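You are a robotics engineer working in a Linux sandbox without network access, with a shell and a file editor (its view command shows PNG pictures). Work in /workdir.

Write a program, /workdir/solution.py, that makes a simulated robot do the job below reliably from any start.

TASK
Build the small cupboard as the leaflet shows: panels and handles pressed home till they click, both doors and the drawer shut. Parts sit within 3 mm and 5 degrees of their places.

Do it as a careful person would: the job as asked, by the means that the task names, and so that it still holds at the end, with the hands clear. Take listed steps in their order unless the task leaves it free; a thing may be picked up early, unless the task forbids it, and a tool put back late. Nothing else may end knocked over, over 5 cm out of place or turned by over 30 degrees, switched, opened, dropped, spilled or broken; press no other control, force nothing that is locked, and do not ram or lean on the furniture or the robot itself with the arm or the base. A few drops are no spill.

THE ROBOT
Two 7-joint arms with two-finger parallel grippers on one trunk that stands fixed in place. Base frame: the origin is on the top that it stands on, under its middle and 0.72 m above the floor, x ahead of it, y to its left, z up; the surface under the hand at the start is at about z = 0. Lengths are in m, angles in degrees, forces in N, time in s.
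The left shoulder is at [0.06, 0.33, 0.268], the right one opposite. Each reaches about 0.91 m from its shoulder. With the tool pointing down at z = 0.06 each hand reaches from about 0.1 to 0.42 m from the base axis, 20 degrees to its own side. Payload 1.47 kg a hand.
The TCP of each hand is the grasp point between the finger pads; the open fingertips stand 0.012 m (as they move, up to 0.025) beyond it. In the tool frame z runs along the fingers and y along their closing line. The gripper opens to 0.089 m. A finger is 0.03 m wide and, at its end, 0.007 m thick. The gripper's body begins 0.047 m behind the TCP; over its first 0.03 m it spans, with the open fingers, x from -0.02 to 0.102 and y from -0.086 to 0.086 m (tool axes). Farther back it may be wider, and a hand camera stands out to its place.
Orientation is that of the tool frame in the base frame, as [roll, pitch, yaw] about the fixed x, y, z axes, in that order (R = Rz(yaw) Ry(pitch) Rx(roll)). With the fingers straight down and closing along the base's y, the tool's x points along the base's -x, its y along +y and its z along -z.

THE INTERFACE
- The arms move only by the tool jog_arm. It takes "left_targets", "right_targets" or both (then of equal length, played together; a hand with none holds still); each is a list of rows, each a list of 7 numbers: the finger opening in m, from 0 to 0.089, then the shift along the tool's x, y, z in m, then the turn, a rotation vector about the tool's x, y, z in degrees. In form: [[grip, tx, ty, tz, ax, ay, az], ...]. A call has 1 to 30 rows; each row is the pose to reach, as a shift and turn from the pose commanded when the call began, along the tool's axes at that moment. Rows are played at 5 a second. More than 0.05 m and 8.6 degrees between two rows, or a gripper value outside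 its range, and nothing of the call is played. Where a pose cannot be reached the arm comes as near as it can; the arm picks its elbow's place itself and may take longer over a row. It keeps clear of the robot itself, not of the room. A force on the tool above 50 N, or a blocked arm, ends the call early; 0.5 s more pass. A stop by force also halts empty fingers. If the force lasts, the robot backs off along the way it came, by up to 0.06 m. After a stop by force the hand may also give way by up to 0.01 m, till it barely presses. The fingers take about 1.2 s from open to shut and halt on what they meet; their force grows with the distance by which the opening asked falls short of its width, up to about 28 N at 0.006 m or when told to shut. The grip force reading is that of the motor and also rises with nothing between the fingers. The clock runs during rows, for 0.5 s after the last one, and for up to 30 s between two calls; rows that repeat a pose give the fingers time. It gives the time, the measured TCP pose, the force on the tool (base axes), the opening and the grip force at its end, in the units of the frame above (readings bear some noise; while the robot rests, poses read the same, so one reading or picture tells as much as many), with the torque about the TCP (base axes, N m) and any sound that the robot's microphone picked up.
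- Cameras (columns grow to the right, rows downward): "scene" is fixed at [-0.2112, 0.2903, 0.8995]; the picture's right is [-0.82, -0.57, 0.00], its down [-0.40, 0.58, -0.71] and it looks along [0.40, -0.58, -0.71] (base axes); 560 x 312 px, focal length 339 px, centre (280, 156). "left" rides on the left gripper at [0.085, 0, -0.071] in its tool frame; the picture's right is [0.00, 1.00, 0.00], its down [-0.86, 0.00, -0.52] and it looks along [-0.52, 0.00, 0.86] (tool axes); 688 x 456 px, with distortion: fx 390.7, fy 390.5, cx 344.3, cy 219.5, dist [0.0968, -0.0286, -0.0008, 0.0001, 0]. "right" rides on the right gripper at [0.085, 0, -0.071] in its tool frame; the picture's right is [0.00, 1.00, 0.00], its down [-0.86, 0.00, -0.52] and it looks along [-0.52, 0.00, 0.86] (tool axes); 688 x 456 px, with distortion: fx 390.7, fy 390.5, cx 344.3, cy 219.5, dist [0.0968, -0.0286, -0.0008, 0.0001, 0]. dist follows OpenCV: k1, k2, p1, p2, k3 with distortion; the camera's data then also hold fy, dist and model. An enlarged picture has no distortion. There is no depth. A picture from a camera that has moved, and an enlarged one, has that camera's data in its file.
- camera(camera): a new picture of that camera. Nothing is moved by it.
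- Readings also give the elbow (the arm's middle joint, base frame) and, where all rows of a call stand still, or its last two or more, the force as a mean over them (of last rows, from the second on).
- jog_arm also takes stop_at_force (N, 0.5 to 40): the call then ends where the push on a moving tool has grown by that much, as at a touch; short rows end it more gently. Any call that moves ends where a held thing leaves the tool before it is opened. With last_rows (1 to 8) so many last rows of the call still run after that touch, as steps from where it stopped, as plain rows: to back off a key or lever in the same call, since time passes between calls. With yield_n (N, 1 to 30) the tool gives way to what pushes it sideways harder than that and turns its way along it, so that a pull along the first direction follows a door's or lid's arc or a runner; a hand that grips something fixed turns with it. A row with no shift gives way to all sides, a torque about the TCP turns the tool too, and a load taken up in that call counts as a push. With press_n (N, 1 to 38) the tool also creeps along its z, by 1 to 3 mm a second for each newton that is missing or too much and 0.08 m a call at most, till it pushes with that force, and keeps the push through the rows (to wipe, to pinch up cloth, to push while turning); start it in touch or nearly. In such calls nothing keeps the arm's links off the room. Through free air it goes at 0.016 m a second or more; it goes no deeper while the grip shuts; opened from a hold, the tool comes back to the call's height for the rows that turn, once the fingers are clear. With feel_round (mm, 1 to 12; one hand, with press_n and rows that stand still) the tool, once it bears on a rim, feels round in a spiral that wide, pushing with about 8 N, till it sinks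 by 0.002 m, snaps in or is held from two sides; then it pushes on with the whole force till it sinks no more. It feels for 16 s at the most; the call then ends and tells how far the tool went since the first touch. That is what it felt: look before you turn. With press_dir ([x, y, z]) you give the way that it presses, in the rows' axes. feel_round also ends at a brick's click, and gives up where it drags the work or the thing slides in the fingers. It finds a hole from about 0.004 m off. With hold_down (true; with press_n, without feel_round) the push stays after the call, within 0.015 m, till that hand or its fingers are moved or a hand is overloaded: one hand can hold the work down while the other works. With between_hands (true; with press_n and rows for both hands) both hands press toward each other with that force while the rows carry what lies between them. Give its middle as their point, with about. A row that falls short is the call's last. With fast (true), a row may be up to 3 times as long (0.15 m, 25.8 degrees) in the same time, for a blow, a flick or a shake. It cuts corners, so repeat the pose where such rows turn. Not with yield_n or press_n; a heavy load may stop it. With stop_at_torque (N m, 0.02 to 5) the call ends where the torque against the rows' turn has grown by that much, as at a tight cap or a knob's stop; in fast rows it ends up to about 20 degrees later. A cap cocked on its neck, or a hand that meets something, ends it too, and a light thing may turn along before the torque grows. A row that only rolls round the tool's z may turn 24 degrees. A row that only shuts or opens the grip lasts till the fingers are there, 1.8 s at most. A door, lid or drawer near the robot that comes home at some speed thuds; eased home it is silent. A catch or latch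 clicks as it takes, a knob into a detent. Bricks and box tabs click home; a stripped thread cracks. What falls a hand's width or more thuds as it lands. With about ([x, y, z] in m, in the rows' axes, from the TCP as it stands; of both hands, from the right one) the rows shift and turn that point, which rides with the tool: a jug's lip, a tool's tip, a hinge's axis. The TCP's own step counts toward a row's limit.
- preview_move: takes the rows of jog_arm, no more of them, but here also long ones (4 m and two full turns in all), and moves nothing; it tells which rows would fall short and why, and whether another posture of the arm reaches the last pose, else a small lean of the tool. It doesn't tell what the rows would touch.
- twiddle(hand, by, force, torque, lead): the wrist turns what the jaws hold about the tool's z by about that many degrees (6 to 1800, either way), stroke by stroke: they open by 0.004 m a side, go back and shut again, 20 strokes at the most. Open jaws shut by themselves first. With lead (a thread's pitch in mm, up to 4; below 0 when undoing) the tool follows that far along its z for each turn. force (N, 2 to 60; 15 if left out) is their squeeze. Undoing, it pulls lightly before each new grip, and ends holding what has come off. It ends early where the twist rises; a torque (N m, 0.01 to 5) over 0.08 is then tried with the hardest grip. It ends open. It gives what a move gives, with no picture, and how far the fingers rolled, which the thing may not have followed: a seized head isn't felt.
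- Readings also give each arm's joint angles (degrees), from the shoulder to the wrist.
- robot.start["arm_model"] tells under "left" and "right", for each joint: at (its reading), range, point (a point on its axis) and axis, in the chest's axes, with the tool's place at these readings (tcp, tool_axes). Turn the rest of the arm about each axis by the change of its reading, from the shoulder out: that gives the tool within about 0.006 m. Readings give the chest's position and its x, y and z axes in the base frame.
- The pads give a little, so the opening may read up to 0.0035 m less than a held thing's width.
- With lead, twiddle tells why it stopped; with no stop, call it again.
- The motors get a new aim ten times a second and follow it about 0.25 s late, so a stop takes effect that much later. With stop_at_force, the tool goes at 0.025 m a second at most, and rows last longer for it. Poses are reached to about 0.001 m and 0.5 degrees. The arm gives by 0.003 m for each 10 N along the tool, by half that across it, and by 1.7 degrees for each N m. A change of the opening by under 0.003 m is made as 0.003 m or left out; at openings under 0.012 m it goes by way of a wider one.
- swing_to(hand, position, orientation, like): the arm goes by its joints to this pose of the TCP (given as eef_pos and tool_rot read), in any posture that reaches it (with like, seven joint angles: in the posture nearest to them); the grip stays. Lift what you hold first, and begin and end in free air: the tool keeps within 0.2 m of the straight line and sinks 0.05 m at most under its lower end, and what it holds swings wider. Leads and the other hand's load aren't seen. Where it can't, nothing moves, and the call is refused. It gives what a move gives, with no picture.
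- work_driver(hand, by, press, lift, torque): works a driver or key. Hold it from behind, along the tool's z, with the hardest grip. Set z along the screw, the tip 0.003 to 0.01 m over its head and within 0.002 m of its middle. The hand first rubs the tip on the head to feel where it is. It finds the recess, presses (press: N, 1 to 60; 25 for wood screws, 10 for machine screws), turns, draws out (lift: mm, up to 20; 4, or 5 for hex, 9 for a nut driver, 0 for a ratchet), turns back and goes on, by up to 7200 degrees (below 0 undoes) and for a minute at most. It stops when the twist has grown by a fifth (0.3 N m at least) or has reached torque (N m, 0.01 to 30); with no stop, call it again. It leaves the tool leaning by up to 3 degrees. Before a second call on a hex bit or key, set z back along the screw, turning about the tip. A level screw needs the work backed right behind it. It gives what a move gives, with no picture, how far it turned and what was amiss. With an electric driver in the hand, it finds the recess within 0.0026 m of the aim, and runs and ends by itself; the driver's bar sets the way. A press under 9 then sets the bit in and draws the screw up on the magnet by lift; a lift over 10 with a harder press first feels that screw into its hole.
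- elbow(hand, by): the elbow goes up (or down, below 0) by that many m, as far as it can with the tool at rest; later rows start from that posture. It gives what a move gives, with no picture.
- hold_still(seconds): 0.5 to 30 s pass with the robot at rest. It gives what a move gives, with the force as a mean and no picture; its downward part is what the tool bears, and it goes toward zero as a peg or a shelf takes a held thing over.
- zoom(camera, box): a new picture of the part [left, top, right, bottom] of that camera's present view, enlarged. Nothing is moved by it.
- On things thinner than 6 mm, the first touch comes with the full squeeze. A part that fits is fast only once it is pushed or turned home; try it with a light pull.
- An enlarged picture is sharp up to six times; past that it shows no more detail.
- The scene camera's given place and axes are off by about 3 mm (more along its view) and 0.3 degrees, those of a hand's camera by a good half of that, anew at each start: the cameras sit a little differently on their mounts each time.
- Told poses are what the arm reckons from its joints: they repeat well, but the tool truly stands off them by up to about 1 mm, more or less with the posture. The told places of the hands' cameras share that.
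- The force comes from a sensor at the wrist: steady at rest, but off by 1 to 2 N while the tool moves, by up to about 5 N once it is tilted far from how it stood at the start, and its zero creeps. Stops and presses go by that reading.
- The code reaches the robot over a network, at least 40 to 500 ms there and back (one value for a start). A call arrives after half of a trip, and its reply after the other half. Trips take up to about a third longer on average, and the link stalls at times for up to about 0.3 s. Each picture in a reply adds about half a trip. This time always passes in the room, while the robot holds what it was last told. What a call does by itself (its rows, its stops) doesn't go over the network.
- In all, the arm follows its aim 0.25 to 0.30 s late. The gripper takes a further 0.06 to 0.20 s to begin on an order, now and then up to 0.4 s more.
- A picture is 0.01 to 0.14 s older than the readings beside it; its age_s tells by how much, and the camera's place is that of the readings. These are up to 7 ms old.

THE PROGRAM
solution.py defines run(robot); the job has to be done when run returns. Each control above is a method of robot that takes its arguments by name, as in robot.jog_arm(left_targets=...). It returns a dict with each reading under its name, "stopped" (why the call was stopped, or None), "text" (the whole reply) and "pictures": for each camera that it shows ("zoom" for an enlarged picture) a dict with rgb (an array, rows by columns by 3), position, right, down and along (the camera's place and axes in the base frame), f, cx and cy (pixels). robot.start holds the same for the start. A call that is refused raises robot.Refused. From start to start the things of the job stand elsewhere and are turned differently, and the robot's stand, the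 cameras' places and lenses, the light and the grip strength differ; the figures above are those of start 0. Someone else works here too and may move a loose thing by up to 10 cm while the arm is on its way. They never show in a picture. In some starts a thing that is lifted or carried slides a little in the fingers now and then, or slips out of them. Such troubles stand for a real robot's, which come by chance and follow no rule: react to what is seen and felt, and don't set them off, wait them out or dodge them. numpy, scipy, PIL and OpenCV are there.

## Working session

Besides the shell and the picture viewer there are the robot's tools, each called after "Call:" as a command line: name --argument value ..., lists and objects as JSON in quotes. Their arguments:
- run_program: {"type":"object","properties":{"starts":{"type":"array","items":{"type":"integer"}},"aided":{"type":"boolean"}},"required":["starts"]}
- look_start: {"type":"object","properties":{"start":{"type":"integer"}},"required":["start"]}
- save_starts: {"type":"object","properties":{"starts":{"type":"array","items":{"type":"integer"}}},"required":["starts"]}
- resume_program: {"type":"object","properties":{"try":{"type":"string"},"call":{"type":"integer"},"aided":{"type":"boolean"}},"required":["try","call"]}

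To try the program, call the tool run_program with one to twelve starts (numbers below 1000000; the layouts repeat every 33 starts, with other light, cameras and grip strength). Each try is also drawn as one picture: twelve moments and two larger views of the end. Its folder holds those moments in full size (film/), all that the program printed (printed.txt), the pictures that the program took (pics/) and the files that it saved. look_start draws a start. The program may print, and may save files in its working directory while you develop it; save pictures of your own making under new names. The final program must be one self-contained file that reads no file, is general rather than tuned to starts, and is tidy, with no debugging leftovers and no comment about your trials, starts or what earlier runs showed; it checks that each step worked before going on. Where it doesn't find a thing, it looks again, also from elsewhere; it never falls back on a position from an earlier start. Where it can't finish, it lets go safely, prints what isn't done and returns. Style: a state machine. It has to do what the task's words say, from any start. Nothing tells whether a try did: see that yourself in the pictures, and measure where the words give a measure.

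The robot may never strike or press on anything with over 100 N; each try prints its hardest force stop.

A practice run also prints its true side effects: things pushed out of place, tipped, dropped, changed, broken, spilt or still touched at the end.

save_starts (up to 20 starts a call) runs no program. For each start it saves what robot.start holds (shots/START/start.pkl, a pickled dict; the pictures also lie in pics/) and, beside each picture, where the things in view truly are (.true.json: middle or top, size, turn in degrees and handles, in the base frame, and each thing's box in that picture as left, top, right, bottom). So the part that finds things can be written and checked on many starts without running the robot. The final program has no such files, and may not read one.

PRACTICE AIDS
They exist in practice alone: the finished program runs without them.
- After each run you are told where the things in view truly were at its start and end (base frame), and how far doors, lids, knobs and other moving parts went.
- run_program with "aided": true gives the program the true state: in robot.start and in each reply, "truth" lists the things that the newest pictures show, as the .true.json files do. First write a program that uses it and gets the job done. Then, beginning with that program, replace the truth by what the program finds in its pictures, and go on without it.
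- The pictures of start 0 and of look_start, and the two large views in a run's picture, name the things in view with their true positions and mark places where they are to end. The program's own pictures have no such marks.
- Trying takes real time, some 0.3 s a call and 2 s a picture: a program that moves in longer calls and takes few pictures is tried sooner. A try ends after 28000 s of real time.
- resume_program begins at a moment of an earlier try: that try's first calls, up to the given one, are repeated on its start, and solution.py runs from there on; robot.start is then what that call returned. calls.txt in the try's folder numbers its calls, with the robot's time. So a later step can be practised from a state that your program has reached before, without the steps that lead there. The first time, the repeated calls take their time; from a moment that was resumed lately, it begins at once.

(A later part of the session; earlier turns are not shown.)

```bash
cd /workdir && cat src/06_world.py src/07_sight.py
```

```text
# ---------------------------------------------------------------- the room, and moving about in it

MAST = solids_of(rod((0, 0, -50), (0, 0, 20), 45),
                 *[rod((-20 * k, 0, 100 * k), (-20 * k - 35, 0, 100 * k + 175), 28) for k in range(7)])
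TABLE = solids_of(box(2000, 2000, (-500, 0)))
OPEN = 0.04


@dataclass(eq=False)
class Thing:
    """Something on the table. `pocket` is its frame in the insert while it stands there."""
    kind: Kind
    pose: np.ndarray
    pocket: np.ndarray = None
    lost: bool = False
    seen_by: Arm = None

    @property
    def solids(self):
        return moved(self.kind.shape.solids, self.pose)

    @property
    def corners(self):
        return apply(self.pose, self.kind.shape.corners)

    @property
    def middle(self):
        return apply(self.pose, self.kind.shape.middle)

    def surroundings(self, margin):
        return self.corners + margin * unit(self.corners - self.middle)


@dataclass
class Load:
    """A thing in the hand; `seat` is its frame in the tool's, `origin` where it was taken from."""
    thing: Thing
    grasp: Grasp
    seat: np.ndarray
    origin: np.ndarray


def looking(target, distance, azimuth, tilt=31.15):
    """The tool's pose for a camera that looks at the target from the given side."""
    camera = frame(target) @ turn("z", azimuth) @ turn("y", tilt) @ shift(z=distance)
    return camera @ turn("x", 180) @ turn("z", 90) @ inverse(CAMERA)


def around(arm, azimuth, distance):
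    """A point on the table, by its bearing and distance from an arm's base."""
    return apply(flat(*arm.shoulder[:2], azimuth), (distance, 0, 0))


class World:
    """The arms and the things around them. Plans and makes moves that touch nothing."""

    def __init__(self, robot):
        self.arms = self.left, self.right = Arm(robot, "left"), Arm(robot, "right")
        self.things = []
        self.fixed = TABLE
        self.floor = 0.27
        self.random = np.random.default_rng(0)
        self.parked = {}
        for arm, azimuth in zip(self.arms, (150, -150)):
            aside = frame(around(arm, azimuth, 0.38) + 0.3 * UP) @ turn("z", azimuth + 180) @ DOWN
            self.parked[arm] = arm.postures(aside)[0]

    def other(self, arm):
        return self.left if arm is self.right else self.right

    def standing(self, without=()):
        held = [arm.load.thing for arm in self.arms if arm.load]
        return [thing for thing in self.things if thing not in (*without, *held)]

    def obstacles(self, arm, without=(), planning=False):
        """All that an arm has to avoid. For planning, the other arm counts as parked."""
        other = self.other(arm)
        joints = self.parked[other] if planning else other.joints
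        robot = np.vstack([MAST, other.links(joints), moved(other.hand(), other.frames(joints)[7])])
        return np.vstack([self.fixed, grown(robot, SELF_GAP), *[thing.solids for thing in self.standing(without)]])

    def view(self, arm, points=None):
        """A picture from where the hand is: of these points, or of all that its camera sees."""
        other = self.other(arm)
        fingers = np.vstack([moved(finger_solids(each.width), each.pose) for each in (arm, other)])
        bodies = np.vstack([MAST, arm.links(arm.joints)[:3], other.links(other.joints), moved(PALM, other.pose)])
        if points is not None:
            rays = np.linspace((arm.pose @ CAMERA)[:3, 3], (points[:, None] + points) / 2, 16).reshape(-1, 3)
            bodies = bodies[distances(rays, bodies).min(0) < 0.015]
        return View(arm.picture(points), arm.lens, fingers, bodies)

    def follow(self, arm, poses, hand, obstacles, like=None):
        """Joint angles that take the arm through these poses in one posture with its links clear, or None."""
        choices = cache(lambda k: arm.postures(poses[k]))
        for first in choices(0)[:12] if like is None else nearest(choices(0), like, 60)[:6]:
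            chain = [first]
            while len(chain) < len(poses) and len(following := nearest(choices(len(chain)), chain[-1], 45)):
                chain.append(following[0])
            if len(chain) == len(poses) and arm.fits(np.array(chain), hand, obstacles):
                return chain
        return None

    def way_out(self, arm, pose, joints, obstacles):
        """Poses that lead from a pose up, and away from a shoulder, till the hand is in the open; and the
        posture there."""
        hand, poses = arm.hand(), [pose]
        away = min([(pose[:3, 3] - each.shoulder) * [1, 1, 0] for each in self.arms], key=np.linalg.norm)
        for _ in range(14):
            solids = moved(hand, poses[-1])
            low, room = lowest(solids) < self.floor, clearance(solids, obstacles, OPEN + MM)
            if not low and room > OPEN and arm.fits(joints, hand, obstacles, 2):
                break
            ways = (UP, unit(away)) if low or np.linalg.norm(away) > 0.25 else (unit(away), UP)
            for following in (frame(0.025 * way) @ poses[-1] for way in ways):
                if (clearance(moved(hand, following), obstacles) > min(room - MM, 3 * MM)
                        and (chain := self.follow(arm, [following], hand, obstacles, joints))):
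                    poses, joints = poses + [following], chain[0]
                    break
            else:
                break
        return poses, joints

    def route(self, arm, end, obstacles):
        """Postures through which the arm can swing to the given one. Except close to the two ends, the
        hand stays above all low things and well away from the others."""
        hand, start = arm.hand(), arm.joints
        ends = arm.frames(np.array([start, end]))[7]
        lows = [lowest(moved(hand, pose)) for pose in ends]
        caution = next((c for c in (1.6, 1.2, 0.8) if arm.fits(np.array([start, end]), hand, obstacles, c + 0.2)), 0.3)

        def free(a, b):
            joints = np.linspace(a, b, int(np.max(np.abs(b - a) / [3, 3, 3, 3, 5, 5, 10])) + 2)[1:]
            tools = arm.frames(joints)[7]
            away = np.linalg.norm(tools[:, None, :3, 3] - ends[:, :3, 3], axis=2)
            solids = grown(moved(hand, tools), np.repeat(np.minimum(0.3 * away.min(1), 0.8 * OPEN), len(hand)))
            tools[:, 2, 3] -= np.minimum(self.floor, np.min(lows + 0.4 * away, 1)) - 0.015
            return (lowest(moved(hand, tools)) > 0 and clearance(solids, obstacles, MM) > 0
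                    and arm.fits(joints, hand, obstacles, caution))

        trees = [[start]], [[end]]
        tips = [tree[0] for tree in trees]
        for attempt in range(300):
            if len(tips) == 2 and free(tips[0][-1], tips[1][-1]):
                stops, way = tips[0] + tips[1][::-1], [start]
                while len(stops) > 1:
                    stops = stops[next((k for k in range(len(stops) - 1, 1, -1) if free(stops[0], stops[k])), 1):]
                    way.append(stops[0])
                return way
            detour = self.random.normal([0, -1, 0, 0, 0, 0, 0], [1, 0.7, 0.7, 1, 1, 1, 1]) * min(8 + attempt, 45)
            target = np.clip(start + self.random.uniform() * (end - start) + detour, *arm.limits)
            tips = []
            for tree in trees:
                branch = min(tree, key=lambda branch: np.abs(branch[-1] - target).sum())
                steps = (branch[-1] + share * (target - branch[-1]) for share in (1, 0.5, 0.2))
                if (step := next((step for step in steps if free(branch[-1], step)), None)) is not None:
                    tree.append(branch + [step])
                    tips.append(tree[-1])
        raise Trouble(f"the {arm.side} arm finds no free way")

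    def travel(self, arm, goal, like=None, alone=True):
        """Takes the hand to the goal: straight if that is near and free, else up, over and down."""
        if alone:
            self.park(self.other(arm))
        obstacles, hand = self.obstacles(arm), arm.hand()
        distance, angle = gap(arm.aim, goal)
        if distance < 0.16 and angle < 35 and (like is None or np.abs(like - arm.joints).max() < 45):
            way = line(arm.aim, goal)
            if clearance(moved(hand, way), obstacles) > 0.004 and self.follow(arm, way, hand, obstacles, arm.joints):
                return arm.slide(goal)
        if not (chain := self.follow(arm, [goal], hand, obstacles, like)):
            raise Trouble(f"the {arm.side} arm cannot get there")
        coming, end = self.way_out(arm, goal, chain[0], obstacles)
        if leaving := self.way_out(arm, arm.aim, arm.joints, obstacles)[0][1:]:
            arm.trace(leaving)
        for joints in self.route(arm, end, obstacles)[1:]:
            arm.swing(joints, coming[-1] if joints is end else None)
        return arm.trace(coming[-2::-1]) if len(coming) > 1 else None

    def spread(self, arm, opening):
        """Sets the empty fingers, after backing out of a spot that is too tight for that."""
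        obstacles = self.obstacles(arm)
        if abs(opening - arm.opening) > MM and clearance(moved(hand_solids(opening), arm.aim), obstacles) < 0.012:
            arm.trace(self.way_out(arm, arm.aim, arm.joints, obstacles)[0])
        arm.grip(opening)

    def park(self, arm):
        """Puts an arm aside, if need be after the other one."""
        if np.abs(arm.joints - self.parked[arm]).max() > 20:
            for mover in (arm, self.other(arm), arm):
                with suppress(Trouble):
                    self.travel(mover, mover.frames(self.parked[mover])[7], self.parked[mover], alone=False)
                    if mover is arm:
                        return
            raise Trouble(f"the {arm.side} arm cannot get out of the way")


# ---------------------------------------------------------------- finding things

BOARDS = (PLINTH, SHELF, TOP)
ROUGH = (6, 3, 2)
CELL = 10 * MM
SEEN = 0.62
ALL_SIDES = (20, 110, 200, 290)
FRONT = (290, 250, 320, 220)
FROM_ABOVE = ((31.15, 0), (12, 0), (45, 0.02), (45, 0.12))
FROM_ASIDE = ((55, 0.03), (55, 0.12), (45, 0.04), (45, 0.14), (35, 0.1))
IN_POCKET = (0.2, 0.15, 0, 0.5, 0, 0.15)


def square(centre, half):
    return centre[:2] + half * np.array(list(product(BOTH, BOTH)))


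def by_merit(pair):
    return pair[0]


class Sight(World):
    """Finds the things with the hand cameras and keeps track of them."""

    def __init__(self, robot):
        super().__init__(robot)
        self.table = self.bare = self.insert = self.cupboard = None

    # ---- the first look over the table

    def overview(self, height=0.6, offset=0):
        """Pictures of the whole table within reach, from above."""
        views = []
        for arm, azimuth in ((self.left, 15), (self.left, -40), (self.right, 45), (self.right, -5), (self.right, -55)):
            with suppress(Trouble):
                self.spread(arm, 0)
                self.travel(arm, looking(around(arm, azimuth + offset, 0.4), height, azimuth + offset, -3))
                views.append(self.view(arm))
        if not views:
            raise Trouble("the table cannot be looked over")
        return views

    def map_room(self, views):
        """Finds the table's outline, its bare wood and the leaflet."""
        grid = ground((-0.3, -1.1), (1.1, 0.9), CELL / 2)
        wood = cv2.morphologyEx(np.uint8(evidence(views, "wood", grid) > 0.5), cv2.MORPH_OPEN, np.ones((7, 7)))
        hull = ConvexHull(grid[wood > 0][:, :2])
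        self.table = hull.points[hull.vertices]
        inland = np.max(np.insert(grid[..., :2], 2, 1, axis=2) @ hull.equations.T, 2) < -0.04
        self.bare = grid[::2, ::2], wood[::2, ::2]
        white = np.uint8((evidence(views, "grey", grid) > 0) & inland)
        found = [(0.3, None)]
        for contour in cv2.findContours(white, cv2.RETR_EXTERNAL, cv2.CHAIN_APPROX_SIMPLE)[0]:
            ring = np.array([grid[i, j] for j, i in cv2.approxPolyDP(cv2.convexHull(contour), 3, True)[:, 0]])
            for a, b in zip(ring, np.roll(ring, -1, 0)):
                if np.linalg.norm(b - a) > 0.3 and np.cross(b - a, a)[2] > 0:
                    guess = flat(*(a + b)[:2] / 2, np.degrees(np.arctan2(*(b - a)[1::-1]))) @ LEAFLET_REST
                    found.append(fit(LEAFLET.shape, guess, views, MAST, reaches=(24, 12, 6, 4))[::-1])
        leaflet = max(found, key=by_merit)[1]
        wall = self.table[:, 0].max() / MM + 30
        self.fixed = np.vstack([TABLE, solids_of(box((wall, wall + 500), 2000, (0, 2000)))])
        if leaflet is not None:
            self.things.append(Thing(LEAFLET, leaflet))
            back = leaflet @ shift(z=0.282) @ turn("x", 40)
            self.fixed = np.vstack([self.fixed, moved(solids_of(box(210, (0, 3), (-282, 0))), back)])
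            self.floor = 0.15

    def candidates(self, kinds, views, region, without=(), count=3, rests=None, reaches=ROUGH):
        """The likeliest things of these kinds in a region of the table, the best first, each with its merit."""
        others, found = self.blockers(*without), []
        doubt = 0.03 if all(view.lens.calibrated for view in views) else 0.2
        for kind in kinds:
            guesses = [guess for rest in rests or kind.rests()
                       for guess in search(kind.shape, rest, views, region, others, count)]
            for score, guess in sorted(guesses, key=by_merit, reverse=True)[:2 * count]:
                if score > 0.3:
                    pose, share = fit(kind.shape, guess, views, others, (1, 1, doubt, 0, 0, 1), reaches=reaches)
                    merit = (score + share + agreement(kind.shape, pose, views, others, 0.6)) / 3
                    found.append((merit, Thing(kind, shift(z=(guess - pose)[2, 3]) @ pose)))
        return sorted(found, key=by_merit, reverse=True)

    def count(self, kind):
        return sum(thing.kind is kind for thing in self.things)

    def vacant(self, thing):
        return all(clearance(thing.solids, other.solids) > -3 * MM for other in self.standing([thing]))

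    def survey(self, attempt):
        """Looks the table over, and tells the names of the parts that are still missing."""
        views = self.overview(0.6 - 0.04 * attempt, 12 * attempt * (-1) ** attempt)
        if not self.count(LEAFLET):
            self.map_room(views)
        upright = [np.eye(4)]
        if self.insert is None:
            for merit, rack in self.candidates([FULL_RACK], views, self.table, (), 2, upright)[:1]:
                if merit > 0.5:
                    self.insert = Thing(INSERT, rack.pose)
                    self.things += [self.insert] + [Thing(kind, rack.pose @ pocket, pocket) for kind, pocket in POCKETS]
        for kind, number in ((DRAWER, 1), (HANDLE, 1), (CLIP, 2)):
            if self.count(kind) < number:
                rests = None if attempt or kind is HANDLE else upright
                for merit, thing in self.candidates([kind], views, self.table, (), 4 * number, rests):
                    if merit > 0.48 and self.count(kind) < number and self.vacant(thing):
                        self.things.append(thing)
        boards = []
        for merit, board in self.candidates([PLAIN_BOARD], views, self.table, (), 10, upright):
            if merit > 0.45 and self.vacant(board):
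                self.things.append(board)
                boards.append(board)
        for board in boards:
            if not all(map(self.count, BOARDS)):
                with suppress(Trouble):
                    self.recognise(board)
        self.things = [thing for thing in self.things if thing.kind is not PLAIN_BOARD]
        self.cupboard = next((thing for thing in self.things if thing.kind is PLINTH), None)
        grid, bare = self.bare
        for thing in self.things:
            if thing.kind.grasps and thing.pocket is None:
                bare[distances(grid.reshape(-1, 3), thing.solids).min(1).reshape(bare.shape) < 0.03] = 1
        wanted = [*RACKED, *BOARDS, DRAWER, HANDLE, CLIP, CLIP]
        return sorted({kind.name for kind in wanted if self.count(kind) < wanted.count(kind)})

    def recognise(self, board):
        """Looks at a board from one side after the other, until it is plain which it is and how it lies."""
        views = []
        for vantage in self.vantages(board)[:3]:
            views.append(self.look(*vantage, board.surroundings(0.035)))
            found = self.candidates(BOARDS, views, square(board.middle, 0.03), [board], 2, [np.eye(4)], (5, 2.5, 1.2))
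            if not found or found[0][0] < 0.5:
                return
            merit, best = found[0]
            rivals = [m for m, rival in found if rival.kind is not best.kind or gap(rival.pose, best.pose)[1] > 20]
            if merit > max(0.85 - 0.05 * len(views), 0.06 + max(rivals, default=0)) and not self.count(best.kind):
                board.kind, board.pose = best.kind, best.pose
                return

    # ---- close looks

    def vantages(self, thing, arms=None, distance=None, sides=ALL_SIDES):
        """Arms and poses for a close look at a thing from these sides, the easiest first."""
        corners = thing.corners
        target, slants = np.r_[thing.middle[:2], max(corners[:, 2].max() - 0.03, 0.01)], FROM_ABOVE
        if sides is FRONT and target[2] > 0.15:
            target, slants = thing.middle, FROM_ASIDE
        distance = distance or np.clip(0.14 + 0.8 * np.ptp(corners[:, :2], axis=0).max(), 0.2, 0.31)
        found = []
        for arm, side in product(arms or self.arms, sides):
            obstacles, hand = self.obstacles(arm, planning=True), arm.hand() if arm.load else hand_solids(WIDE)
            for tilt, farther in slants:
                pose = looking(target, distance + farther, yaw_of(thing.pose) + side, tilt)
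                chain = clearance(moved(hand, pose), obstacles) > 0.02 and self.follow(arm, [pose], hand, obstacles)
                if chain:
                    effort = np.abs(chain[0] - arm.joints).max() / 200 + strain(chain[0]) + (tilt != slants[0][0])
                    found.append((effort + (abs(side % 180 - 90) > 45), arm, pose, chain[0]))
                    break
        return [entry[1:] for entry in sorted(found, key=by_merit)]

    def go_looking(self, arm, pose, joints):
        if not arm.load:
            self.spread(arm, WIDE)
        self.travel(arm, pose, joints)

    def look(self, arm, pose, joints, points=None):
        self.go_looking(arm, pose, joints)
        return self.view(arm, points)

    def circle(self, vantages, points=None, count=3):
        """Pictures from several of these vantages, all by the arm that has the most of them."""
        arms, views = [arm for arm, _, _ in vantages], []
        best = max(arms, key=lambda arm: min(arms.count(arm), count), default=None)
        for vantage in sorted([v for v in vantages if v[0] is best][:count], key=lambda vantage: vantage[2][6]):
            with suppress(Trouble):
                views.append(self.look(*vantage, points))
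        return best, views

    def blockers(self, *without):
        """The solids that may hide things: of the other things, and of what the hands hold."""
        loads = [moved(arm.load.thing.kind.shape.solids, arm.pose @ arm.load.seat) for arm in self.arms
                 if arm.load and arm.load.thing not in without]
        return np.vstack([MAST, *loads, *[thing.solids for thing in self.standing(without)]])

    def whole(self, thing):
        """A thing's shape, the insert's with what stands in it, and the solids of all else."""
        if thing is not self.insert:
            return thing.kind.shape, self.blockers(thing)
        racked = [other for other in self.standing() if other.pocket is not None]
        return joined([(INSERT, np.eye(4))] + [(t.kind, t.pocket) for t in racked], 6), self.blockers(thing, *racked)

    def note(self, thing, pose, arm=None):
        """Takes a new pose for a thing, and for what stands in its pockets."""
        for other in self.things:
            if thing is self.insert and other.pocket is not None:
                other.pose = pose @ inverse(thing.pose) @ other.pose
        thing.pose, thing.seen_by, thing.lost = pose, arm, False

    def calibrate(self, arm):
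        """Finds how the camera sits on its mount, from pictures of one board from all sides."""
        options = [(self.vantages(thing, [arm]), thing) for thing in self.standing()
                   if thing is self.cupboard or thing.kind in BOARDS]
        vantages, thing = max(options, key=lambda option: (min(len(option[0]), 3), option[1] is self.cupboard))
        views = self.circle(vantages, thing.corners, 4)[1]
        if len(views) > 1:
            shape, others = self.whole(thing)
            pose, share = fit(shape, thing.pose, views, others, reaches=(8, 5, 3, 2, 1, 0.6), calibrate=True)
            if share < 0.6:
                arm.lens.mount[:] = 0
                self.find(thing)
                raise Trouble(f"the {thing.kind.name} was not where it had been")
            self.note(thing, pose, arm if thing is self.cupboard else None)
        arm.lens.calibrated = True

    def observe(self, thing, arm):
        """Fits a thing to a new picture from where the hand is. Gives the picture if the thing was there."""
        view = self.view(arm, thing.surroundings(0.003 if thing.seen_by else 0.015))
        shape, others = self.whole(thing)
        if thing.pocket is None:
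            merit, pose = locate(shape, thing.pose, [view], others)
        else:
            upright = self.insert.pose @ thing.pocket
            merit, pose = locate(shape, upright, [view], others, IN_POCKET, upright)
        if merit < SEEN:
            return None
        self.note(thing, pose, arm)
        return view

    def inspect(self, thing, vantages):
        """Measures where a thing stands from one of the first vantages, and gives the picture."""
        for arm, pose, joints in vantages[:3]:
            self.go_looking(arm, pose, joints)
            if view := self.observe(thing, arm):
                return view
        thing.lost = True
        raise Trouble(f"the {thing.kind.name} is not where it was")

    # ---- things that were moved or dropped

    def find(self, thing):
        """Searches for a thing that is not where it was: close by first, then over the whole table."""
        last, bulky = thing.pose, thing in (self.cupboard, self.insert)
        thing.pocket = thing.seen_by = None
        shape, others = self.whole(thing)
        for attempt in range(4):
            if attempt < 2:
                spot = Thing(PLAIN_BOARD, flat(*last[:2, 3], 45 * attempt))
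                views = self.circle(self.vantages(spot, distance=0.45 + 0.1 * attempt))[1]
                guesses = [seek(shape, spot.middle, 0.25 + 0.15 * attempt, views, others, bulky)] if views else []
            else:
                views = self.overview(0.68 - 0.04 * attempt, 12 * (attempt - 2))
                found = self.candidates([thing.kind], views, self.table, [thing], 3, [np.eye(4)] if bulky else None)
                guesses = [(merit, guess.pose) for merit, guess in found[:3]]
            if any(merit > 0.4 and self.confirm(thing, pose, bulky) for merit, pose in guesses):
                return
            self.note(thing, last)
            thing.lost = True
        raise Impasse(f"the {thing.kind.name} is not to be found")

    def confirm(self, thing, guess, upright):
        """Looks closely from several sides at where a thing seems to be, and tells whether it is there."""
        self.note(thing, guess)
        arm, views = self.circle(self.vantages(thing), thing.surroundings(0.03))
        if not views:
            return False
        kind, (shape, others) = thing.kind, self.whole(thing)
        merit, pose = max(locate(shape, guess, views, others, ON_TABLE if upright else FREE),
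                          seek(shape, thing.middle, 0.06, views, others, upright), key=by_merit)
        thing.pocket = self.pocket_at(kind, pose)
        if thing.pocket is None and not upright:
            for rest in [rest @ twin for rest in kind.rests(0.03) for twin in kind.twins]:
                lying = kind.laid(rest, apply(pose, shape.middle), yaw_of(pose @ inverse(rest)))
                if np.abs(apply(lying, shape.corners) - apply(pose, shape.corners)).max() < 8 * MM:
                    merit, pose = max((merit - 0.08, pose), judged(shape, lying, views, others), key=by_merit)
                    break
        self.note(thing, pose, arm)
        return merit > SEEN - 0.05

    def pocket_at(self, kind, pose):
        """The frame of the pocket in which a part stands at this pose, or None."""
        return next((pocket for pocket in pockets_for(kind)
                     if np.all(np.less(gap(self.insert.pose @ pocket, pose), (6 * MM, 15)))), None)
```

```bash
cd /workdir && cat src/08_plan.py dev/hooks.py
```

```text
# ---------------------------------------------------------------- the leaflet's steps, and which hand takes what

@dataclass(eq=False)
class Step:
    """A part's seat in the cupboard; the way to it, as shifts in the cupboard's axes; the points of the part
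    on which fingertips can press it home; how hard it is pushed in the hand, if it clicks; and the shift at
    which the hand leaves it."""
    kind: Kind
    seat: np.ndarray
    way: tuple
    spots: tuple
    push: float = 0.0
    short: np.ndarray = field(default_factory=shift)
    pokes: int = 0


def steps_of_leaflet():
    down = (mm(z=45), mm(z=14))

    def panels(back, side, z, top):
        beside = (mm(0, -7, top + 40), mm(0, -7, 14), mm(z=14))
        return [Step(back, mm(0, 52, z), (mm(7, 0, 45), mm(z=14)), [(0, 0, top + 8)], 32),
                *[Step(side, mm(82 * s, 0, z) @ turn("z", 90), beside, [(0, 0, top + 8)], 32) for s in BOTH]]

    return [*panels(TALL_BACK, TALL_SIDE, 22, 100),
            *[Step(kind, mm(43 * s, -53, 22), (mm(7 * s, -4, 140), mm(7 * s, -4, 14), mm(z=14)),
                   [(-25 * s, -5, 45), (-25 * s, -23, 80)]) for kind, s in zip(DOORS, BOTH)],
            *[Step(CLIP, mm(25.75 * s, -53, 102.4), (mm(z=50), mm(z=26)), [(0, 0, 18)], 32) for s in BOTH],
            Step(SHELF, mm(z=122), down, [(0, 30, 30), (-75, 0, 22), (75, 0, 22)], 42),
            *panels(LOW_BACK, LOW_SIDE, 144, 55),
            Step(TOP, mm(z=199), down, [(0, 45, 14), (-72, 0, 14), (72, 0, 14)], 42),
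            Step(HANDLE, mm(z=223), down, [(0, 0, 40), (-30, 0, 40), (30, 0, 40)], 25),
            Step(DRAWER, mm(0, -57.5, 144), (mm(0, -125, 25), mm(0, -117, 1.5)), [(0, -19.5, 24)], short=mm(y=-37.5))]


@dataclass
class Move:
    """One carry: of what, by which arm and grasp, from which posture to which, and to where."""
    thing: Thing
    arm: Arm
    grasp: Grasp
    taking: np.ndarray
    putting: np.ndarray
    goal: np.ndarray
    cost: float
    final: bool = False


LOW = (mm(z=8),)


class Planner(Sight):
    """Chooses arms and grasps, and places to set a part down where it has to be taken anew."""

    def holds(self, thing, pose, way=(mm(z=60),)):
        """The arms and grasps that can take or leave a thing at a pose, each with its cost and posture."""
        result = {}
        for arm in self.arms:
            obstacles = self.obstacles(arm, [thing], planning=True)
            if pose is not thing.pose and clearance(moved(thing.kind.shape.solids, way[0] @ pose), obstacles) < 5 * MM:
                continue
            for index, grasp in enumerate(thing.kind.grasps):
                tool, hand = pose @ grasp.tool, hand_solids(grasp.opening)
                poses = [tool, tool @ mm(z=-25), tool @ mm(z=-50), *[T @ tool for T in way[::-1]]]
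                solids = moved(hand, poses)
                if lowest(solids) > 0.5 * MM and clearance(solids, obstacles) > 0.5 * MM:
                    loaded = np.vstack([hand, moved(thing.kind.shape.solids, inverse(grasp.tool))])
                    chain = self.follow(arm, [tool, *poses[2:]], loaded, obstacles)
                    if chain:
                        result[arm, index] = (grasp.cost + max(map(strain, chain)), chain[0])
        return result

    def clearings(self, thing):
        """Points of bare table with room for a part: one handy for each arm, and one for both."""
        grid, bare = self.bare
        radius = np.linalg.norm(np.ptp(thing.kind.shape.bounds, axis=0)) / 2
        spots = grid[cv2.distanceTransform(np.pad(bare[1:-1, 1:-1], 1), cv2.DIST_L2, 5) * CELL > radius]
        spots = spots[distances(spots, self.blockers(thing)).min(1) > radius + 0.01]
        reaches = [np.linalg.norm(spots[:, :2] - arm.shoulder[:2], axis=1) for arm in self.arms]
        costs = (*[abs(reach - 0.38) for reach in reaches], np.maximum(*reaches))
        return spots[list({np.argmin(cost) for cost in costs if len(cost)})]

    def layovers(self, thing):
        """Poses in which a part can be left for a while: in a free pocket, on the cupboard or on bare table."""
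        taken = [other.pocket for other in self.standing([thing]) if other.pocket is not None]
        poses = [self.insert.pose @ pocket for pocket in pockets_for(thing.kind)
                 if all(gap(pocket, other)[0] > MM for other in taken)]
        if thing.kind is HANDLE and self.cupboard.kind.shape.bounds[1, 2] > 0.2:
            poses += [self.cupboard.pose @ turn("z", yaw) @ mm(0, 74 if yaw % 180 else 44, 213) @ twin
                      for yaw in (0, 90, 180, 270) for twin in HANDLE.twins]
        return poses + [thing.kind.laid(rest @ twin, spot, yaw) for spot, rest, twin, yaw in product(
            self.clearings(thing), thing.kind.rests(), thing.kind.twins, range(0, 360, 45))]

    def seats(self, thing, step):
        """The ways of holding a part at its seat, for each of the turns that leave it the same."""
        axes = frame(rotation=self.cupboard.pose[:3, :3])
        way = [axes @ T @ inverse(axes @ step.short) for T in step.way]
        poses = [self.cupboard.pose @ step.short @ step.seat @ twin for twin in thing.kind.twins]
        return [(pose, self.holds(thing, pose, way)) for pose in poses]

    def cheapest(self, thing, holds, targets):
        """The easiest carry from a set of holds to one of the (pose, holds) targets, or None."""
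        moves = [Move(thing, arm, thing.kind.grasps[index], joints, there[arm, index][1], pose,
                      cost + there[arm, index][0] + 0.2 * (arm is not self.cupboard.seen_by))
                 for pose, there in targets for (arm, index), (cost, joints) in holds.items() if (arm, index) in there]
        return min(moves, key=lambda move: move.cost, default=None)

    def plan(self, thing, step):
        """The next carry that brings a part towards its seat."""
        here, targets, stations = self.holds(thing, thing.pose), self.seats(thing, step), []
        if move := self.make_way(thing, step, least(targets)):
            return move
        for hops in range(4):
            if move := self.cheapest(thing, here, targets):
                return replace(move, final=hops == 0)
            stations = stations or [(pose, self.holds(thing, pose)) for pose in self.layovers(thing)]
            targets = [(pose, {key: (cost + move.cost, joints) for key, (cost, joints) in holds.items()})
                       for pose, holds in stations if (move := self.cheapest(thing, holds, targets))]
        raise Impasse(f"no hand can bring the {thing.kind.name} to its seat")

    def cramped(self):
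        """How much too near the cupboard stands to a shoulder, which would sweep over it."""
        footprint = moved(PLAIN_BOARD.shape.solids, self.cupboard.pose)
        return max(0, 0.165 - distances(np.array([around(arm, 0, 0) for arm in self.arms]), footprint).min())

    def make_way(self, thing, step, effort):
        """The smallest move of the cupboard after which the work on it is easy, or at least possible; or None."""
        cupboard, start = self.cupboard, self.cupboard.pose
        if effort < np.inf and (effort + 30 * self.cramped() < 1.5 or step.kind in (RIGHT_DOOR, CLIP, SHELF)):
            return None
        obstacles, shifts = self.obstacles(self.left, [cupboard], planning=True), np.arange(-4, 5) * 0.025
        changes = sorted(product(shifts, shifts, (0, -20, 20, -45, 45, -90, 90)),
                         key=lambda change: np.hypot(*change[:2]) / 0.04 + abs(change[2]) / 30)
        best, tries = (np.inf if effort == np.inf else 1.0, None), 60
        for x, y, yaw in changes[1:] if self.holds(cupboard, start, LOW) else ():
            cupboard.pose = goal = shift(x, y) @ start @ turn("z", yaw)
            way = np.array([mm(z=10) @ T for T in line(start, goal, 0.01)])
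            if 30 * self.cramped() + 0.2 > best[0] or clearance(moved(cupboard.kind.shape.solids, way), obstacles) < 5 * MM:
                continue
            bother, tries = least(self.seats(thing, step)) + 30 * self.cramped(), tries - 1
            if bother < best[0]:
                along, there = self.holds(cupboard, start, way[::-2] @ inverse(start)), self.holds(cupboard, goal, LOW)
                best = (bother, move) if (move := self.cheapest(cupboard, along, [(goal, there)])) else best
            if best[0] < 1 or (tries < 0 and best[0] < np.inf):
                break
        cupboard.pose = start
        return best[1]


def least(targets):
    """The lowest cost among (pose, holds) pairs."""
    return min((cost for _, holds in targets for cost, _ in holds.values()), default=np.inf)


def assembly(steps):
    """The cupboard after these steps. It can be lifted by the parts that are snapped into it."""
    holds = [replace(grasp, tool=step.seat @ grasp.tool) for step in steps if step.push and step.kind is not CLIP
             for grasp in step.kind.grasps if grasp.tool[2, 2] < -0.8]
    return Kind("cupboard", joined([(PLINTH, np.eye(4))] + [(step.kind, step.seat) for step in steps]), holds)




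# ======== dev hooks
import pickle, time, sys, traceback
np.set_printoptions(precision=1,suppress=True,linewidth=200)
LOG=[]; CLOCK=[0]; TRUTH=[None]; VERB=[1]
def show(T): return '%.1f %.1f %.1f y%.1f t%.1f'%(*(T[:3,3]*1000),yaw_of(T),tilt_of(T))
def d6(T): return '%s %s'%(T[:3,3]*1000,np.degrees(rotation_vector(T)))
class Spy:
    def __init__(s,r): s.r=r; s.start=r.start; s.Refused=r.Refused; s.n=0
    def __getattr__(s,name):
        def f(**k):
            try: x=getattr(s.r,name)(**k)
            except s.r.Refused as e: print('   REFUSED',name,str(e)[:200]); raise
            s.n+=1; CLOCK[0]=x.get('clock',CLOCK[0]); CLOCK[1:]=[s.n]
            if x.get('truth'): TRUTH[0]=x['truth']
            return x
        return f
_call=Arm._call
def call(s,control,**k):
    n=len(s.heard)
    try: _call(s,control,**k)
    finally:
        st=[f.name for f in traceback.extract_stack()]; who=[n for n in st if n in('press','lower','fit_clip','slide_drawer','press_home','shut','put_down','sound')]
        new=len(s.heard)>n
        if who and ('press' in who or who[-1] in('fit_clip','slide_drawer') or 'feel' in st or 'nudge' in st) or s.stopped or new:
            print('   #%d %s %s z%.1f F%s w%.1f %s %s'%(CLOCK[1],s.side[0],who[-1] if who else st[-4],s.pose[2,3]*1000,s.force,s.width*1000,(s.stopped or '').replace('stopped in row','row').replace(' (%s hand)'%s.side,'').split('changed by as')[0].replace('the force on the tool ','F')[:70],s.heard[n:] or ''),*(['T',s.torque*100,s.pose[:2,3]*1000] if 'nudge' in st else []))
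Arm._call=call
_view=World.view
def view(s,arm,points=None):
    v=_view(s,arm,points); v.n=len(LOG); who=[f.name for f in traceback.extract_stack()][-4:-1]
    LOG.append(dict(n=v.n,call=CLOCK[1],who=who,side=arm.side,pose=arm.pose,width=arm.width,png=cv2.imencode('.png',v.rgb)[1],told=v.told,f=v.focal,centre=v.centre,blind=cv2.imencode('.png',np.uint8(v.blind))[1],lens=(arm.lens.mount.copy(),arm.lens.balance),truth=TRUTH[0],
        load=arm.load and (arm.load.thing.kind.name,arm.load.seat),things=[(t.kind.name,t.pose) for t in s.standing()],members=[('plinth',np.eye(4))]+[(d.kind.name,d.seat) for d in s.done],fits=[]))
    return v
World.view=view
_fit=fit
def fit(shape,pose,views,*a,**k):
    T,q=_fit(shape,pose,views,*a,**k); who=traceback.extract_stack()[-2].name
    if who=='calibrate': print('  v%d %s %s q%.2f'%(views[-1].n,who,d6(inverse(pose)@T),q),views[0].lens.mount*1000)
    return T,q
def kind_name(shape): return next((k.name for k in globals().values() if isinstance(k,Kind) and k.shape is shape),'insert' if len(set(shape.colour))>1 and 'grey' in shape.colour else 'cupboard')
_locate=locate
def locate(shape,pose,views,*a,**k):
    q,T=_locate(shape,pose,views,*a,**k); who=traceback.extract_stack()[-2].name
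    for v in views: LOG[v.n]['fits'].append((T,q,pose,kind_name(shape)))
    if who!='observe': print('  v%d %s %s %s q%.2f'%(views[-1].n,who,kind_name(shape),d6(inverse(pose)@T),q))
    return q,T
_seek=seek
def seek(shape,near,radius,views,*a,**k):
    q,T=_seek(shape,near,radius,views,*a,**k)
    if T is not None:
        for v in views: LOG[v.n]['fits'].append((T,q,T,kind_name(shape)))
    print('  v%d seek %s %s q%.2f'%(views[-1].n,kind_name(shape),T is not None and show(T),q)); return q,T
def against_truth(s,thing,T):
    key={'cupboard':'plinth','left door':'pink','right door':'pink'}.get(thing.kind.name,thing.kind.name)
    c=apply(T,[0,0,0] if thing is s.cupboard else thing.kind.shape.middle); tt=min([t for t in TRUTH[0] or [] if key in t['name']],key=lambda t:np.linalg.norm(c-t['centre']),default=None)
    return '' if tt is None else 'err %s %.1f'%((T[:3,:3].T@(c-tt['centre']))[:2]*1000,(yaw_of(T)-tt['yaw']+45)%90-45)+(' tilt %.0f/%.0f'%(tilt_of(T),tt['tilt']) if tt['tilt']>3 else '')
_observe=Sight.observe
def observe(s,thing,arm):
    old=thing.pose; r=_observe(s,thing,arm); T,q,*_=LOG[-1]['fits'][-1]
    print('  v%d %s observe %s %s q%.2f %s %s'%(len(LOG)-1,arm.side[0],thing.kind.name,d6(inverse(old)@T),q,against_truth(s,thing,T),'' if r else 'NOT SEEN')); return r
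Sight.observe=observe
_confirm=Sight.confirm
def confirm(s,thing,*a):
    r=_confirm(s,thing,*a); print('  confirm',thing.kind.name,r,show(thing.pose),thing.pocket is not None,against_truth(s,thing,thing.pose)); return r
Sight.confirm=confirm
_cand=Sight.candidates
def candidates(s,kinds,views,*a,**k):
    r=_cand(s,kinds,views,*a,**k); print('  v%d cand'%views[-1].n,' | '.join('%.2f %s %.0f,%.0f,%.0f'%(m,t.kind.name[:6],*t.pose[:2,3]*1000,yaw_of(t.pose))+('t%.0f'%tilt_of(t.pose) if tilt_of(t.pose)>1 else '') for m,t in r[:5])); return r
Sight.candidates=candidates
_plan=Planner.plan
def plan(s,thing,step):
    m=_plan(s,thing,step); print('#%d t%.0f PLAN %s %s g%d cost %.1f final %s q %s -> %s'%(CLOCK[1],CLOCK[0],m.thing.kind.name,m.arm.side,[g is m.grasp for g in m.thing.kind.grasps].index(True),m.cost,m.final,np.int32(m.taking),np.int32(m.putting))); return m
Planner.plan=plan
_height=Arm.height
_feel=Arm.feel
def feel(s,*a,**k):
    r=_feel(s,*a,**k); f=sys._getframe(1)
    if f.f_code.co_name=='lower': print('      h%.1f'%(s.height(f.f_locals['goal'])*1000),(f.f_locals['x'],f.f_locals['y']))
    return r
Arm.feel=feel
_run=run
def run(robot):
    t=time.time(); c=time.process_time(); real=sys.stdout; sys.stdout=open('out.txt','w',buffering=1)
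    try: _run(Spy(robot))
    except Exception: traceback.print_exc(file=sys.stdout)
    finally:
        pickle.dump(LOG,open('log.pkl','wb')); print('END calls',CLOCK[1],'clock %.0f real %.0f cpu %.0f views %d'%(CLOCK[0],time.time()-t,time.process_time()-c,len(LOG)))
        sys.stdout=real; L=open('out.txt').read().splitlines(); print('in',sum(' is in.' in l for l in L),'troubles',sum('Trouble' in l for l in L),L[-2][:90],L[-1][4:])
# ---- checkpoints for resume_program
import io, os
def _ids():
    g={'K'+k.name:k for k in globals().values() if isinstance(k,Kind)}
    g.update({'P%d'%i:p for i,(k,p) in enumerate(POCKETS)}); return g
def save_state(b):
    ids={id(v):k for k,v in _ids().items()}
    class P(pickle.Pickler):
        def persistent_id(s,o):
            if isinstance(o,Spy): return 'robot'
            if isinstance(o,Kind) and o.name=='cupboard': return 'Kplinth'
            if isinstance(o,Step): return 'step'
            if isinstance(o,Counter): return 'counter'
            return ids.get(id(o))
        def reducer_override(s,o):
            if type(o).__name__ in('Thing','Arm','Lens','Load','Grasp','Move'): return dict,(),None,None,iter([('_cls',type(o).__name__),*o.__dict__.items()])
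            return NotImplemented
    d={k:v for k,v in b.__dict__.items() if k not in('move','parked','done')}; d['_arm']=b.move and b.move.arm.side; d['_n']=len(b.steps); d['_parked']=[b.parked[a] for a in b.arms]
    P(open('state_%d.pkl'%CLOCK[1],'wb')).dump(d)
def load_state(b,robot,path):
    ids=_ids(); ids['robot']=robot; ids['step']=None; ids['counter']=Counter()
    class U(pickle.Unpickler):
        def persistent_load(s,k): return ids[k]
    memo={}
    def conv(o):
        if id(o) in memo: return memo[id(o)]
        if isinstance(o,dict) and '_cls' in o:
            r=memo[id(o)]=object.__new__(globals()[o['_cls']]); r.__dict__.update({k:conv(v) for k,v in o.items() if k!='_cls'}); return r
        if isinstance(o,(list,tuple)): return type(o)(conv(x) for x in o)
        return o
    raw=U(open(path,'rb')).load(); d={k:conv(v) for k,v in raw.items()}
    n=d.pop('_n'); d.pop('_parked'); side=d.pop('_arm',None); k=len(b.steps)-n; d['done'],d['steps']=b.steps[:k],b.steps[k:]; d['troubles']=Counter(); d['surveyed']=True
    fresh=b.arms; parked=[b.parked[a] for a in fresh]; b.__dict__.update(d); b.parked=dict(zip(b.arms,parked))
    for a,f in zip(b.arms,fresh): a.__dict__={**f.__dict__,**a.__dict__,'heard':''}
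    b.move=Move(None,getattr(b,side or 'left'),None,None,None,None,0)
    if b.done: b.cupboard.kind=assembly(b.done)
_choose=Builder.choose
def choose(s):
    if s.surveyed and not any(a.load for a in s.arms): save_state(s)
    return _choose(s)
Builder.choose=choose
RESUME=None
_init=Builder.__init__
def init(s,robot):
    if not RESUME: return _init(s,robot)
    now=robot.start; robot.start=pickle.load(open('/workdir/shots/0/start.pkl','rb')); _init(s,robot); robot.start=now
    load_state(s,robot,RESUME); robot.n=int(RESUME.split('_')[-1][:-4]); CLOCK[1:]=[robot.n]
Builder.__init__=init
_check=Builder.check
def check(s):
    name=s.done[-1].kind.name; r=_check(s); T=TRUTH[0] or []
    p=[t for t in T if 'plinth' in t['name']]
    if p:
        P=flat(*p[0]['centre'][:2],p[0]['yaw']); print('   truth: cup',(s.cupboard.pose-P)[:2,3]*1000,'%.1f'%wrap(yaw_of(s.cupboard.pose)-yaw_of(P)),'|',' | '.join('%s %s y%d t%d'%(t['name'].replace('small ','').replace('cupboard ','')[:9],apply(inverse(P),t['centre'])*1000,wrap(t['yaw']-p[0]['yaw']),t['tilt']) for t in T if np.linalg.norm(np.subtract(t['centre'],p[0]['centre'])[:2])<.11 and (name.replace('left ','').replace('right ','') in t['name'] or 'pink' in t['name'] and abs(wrap(t['yaw']-p[0]['yaw']))>1)))
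    if len(s.done)>=STOP.get(START(),STOP.get(0,99)): return None
    return r
Builder.check=check
# ---- injected faults: FAULTS[start or 0][number of done steps] = ('drop', share) | ('slide', x, z, angle) | ('cup', x, y, yaw)
FAULTS={}; STOP={}
def START(): return int(os.getcwd().split('start')[-1]) if 'start' in os.getcwd() else FAULTS.get('start',0)
def fault(s,kind):
    F=FAULTS.get(START(),FAULTS.get(0,{})); f=F.get(len(s.done))
    if f and f[0]==kind: print('FAULT',f); return F.pop(len(s.done))[1:]
_take=Hands.take
def take(s,m):
    if m.final and (f:=fault(s,'slide')):
        off=mm(f[0],0,-f[1])@turn('y',f[2]); real=m.grasp; m.grasp=replace(real,tool=real.tool@off); _take(s,m); m.grasp=real; m.arm.load.seat=off@m.arm.load.seat
    else: _take(s,m)
Hands.take=take
_bring=Builder.bring
def bring(s):
    arm=s.move.arm
    if f:=fault(s,'drop'):
        goal=arm.holding(s.seat(s.step.way[0])); t=arm.load.thing; P=frame(arm.aim[:3,3]+f[0]*(goal-arm.aim)[:3,3],arm.aim[:3,:3])@turn('z',f[2] if len(f)>2 else 0); P[2,3]+=f[1]-lowest(moved(arm.hand(),P))
        s.travel(arm,P); arm.load=None; arm.grip(.05); arm.grip(0); t.pose,t.lost=shift(*arm.pose[:2,3]),True; raise Trouble('dropped on purpose')
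    if f:=fault(s,'cup'): s.cupboard.pose=s.cupboard.pose@flat(f[0]*MM,f[1]*MM,f[2])
    return _bring(s)
Builder.bring=bring
```

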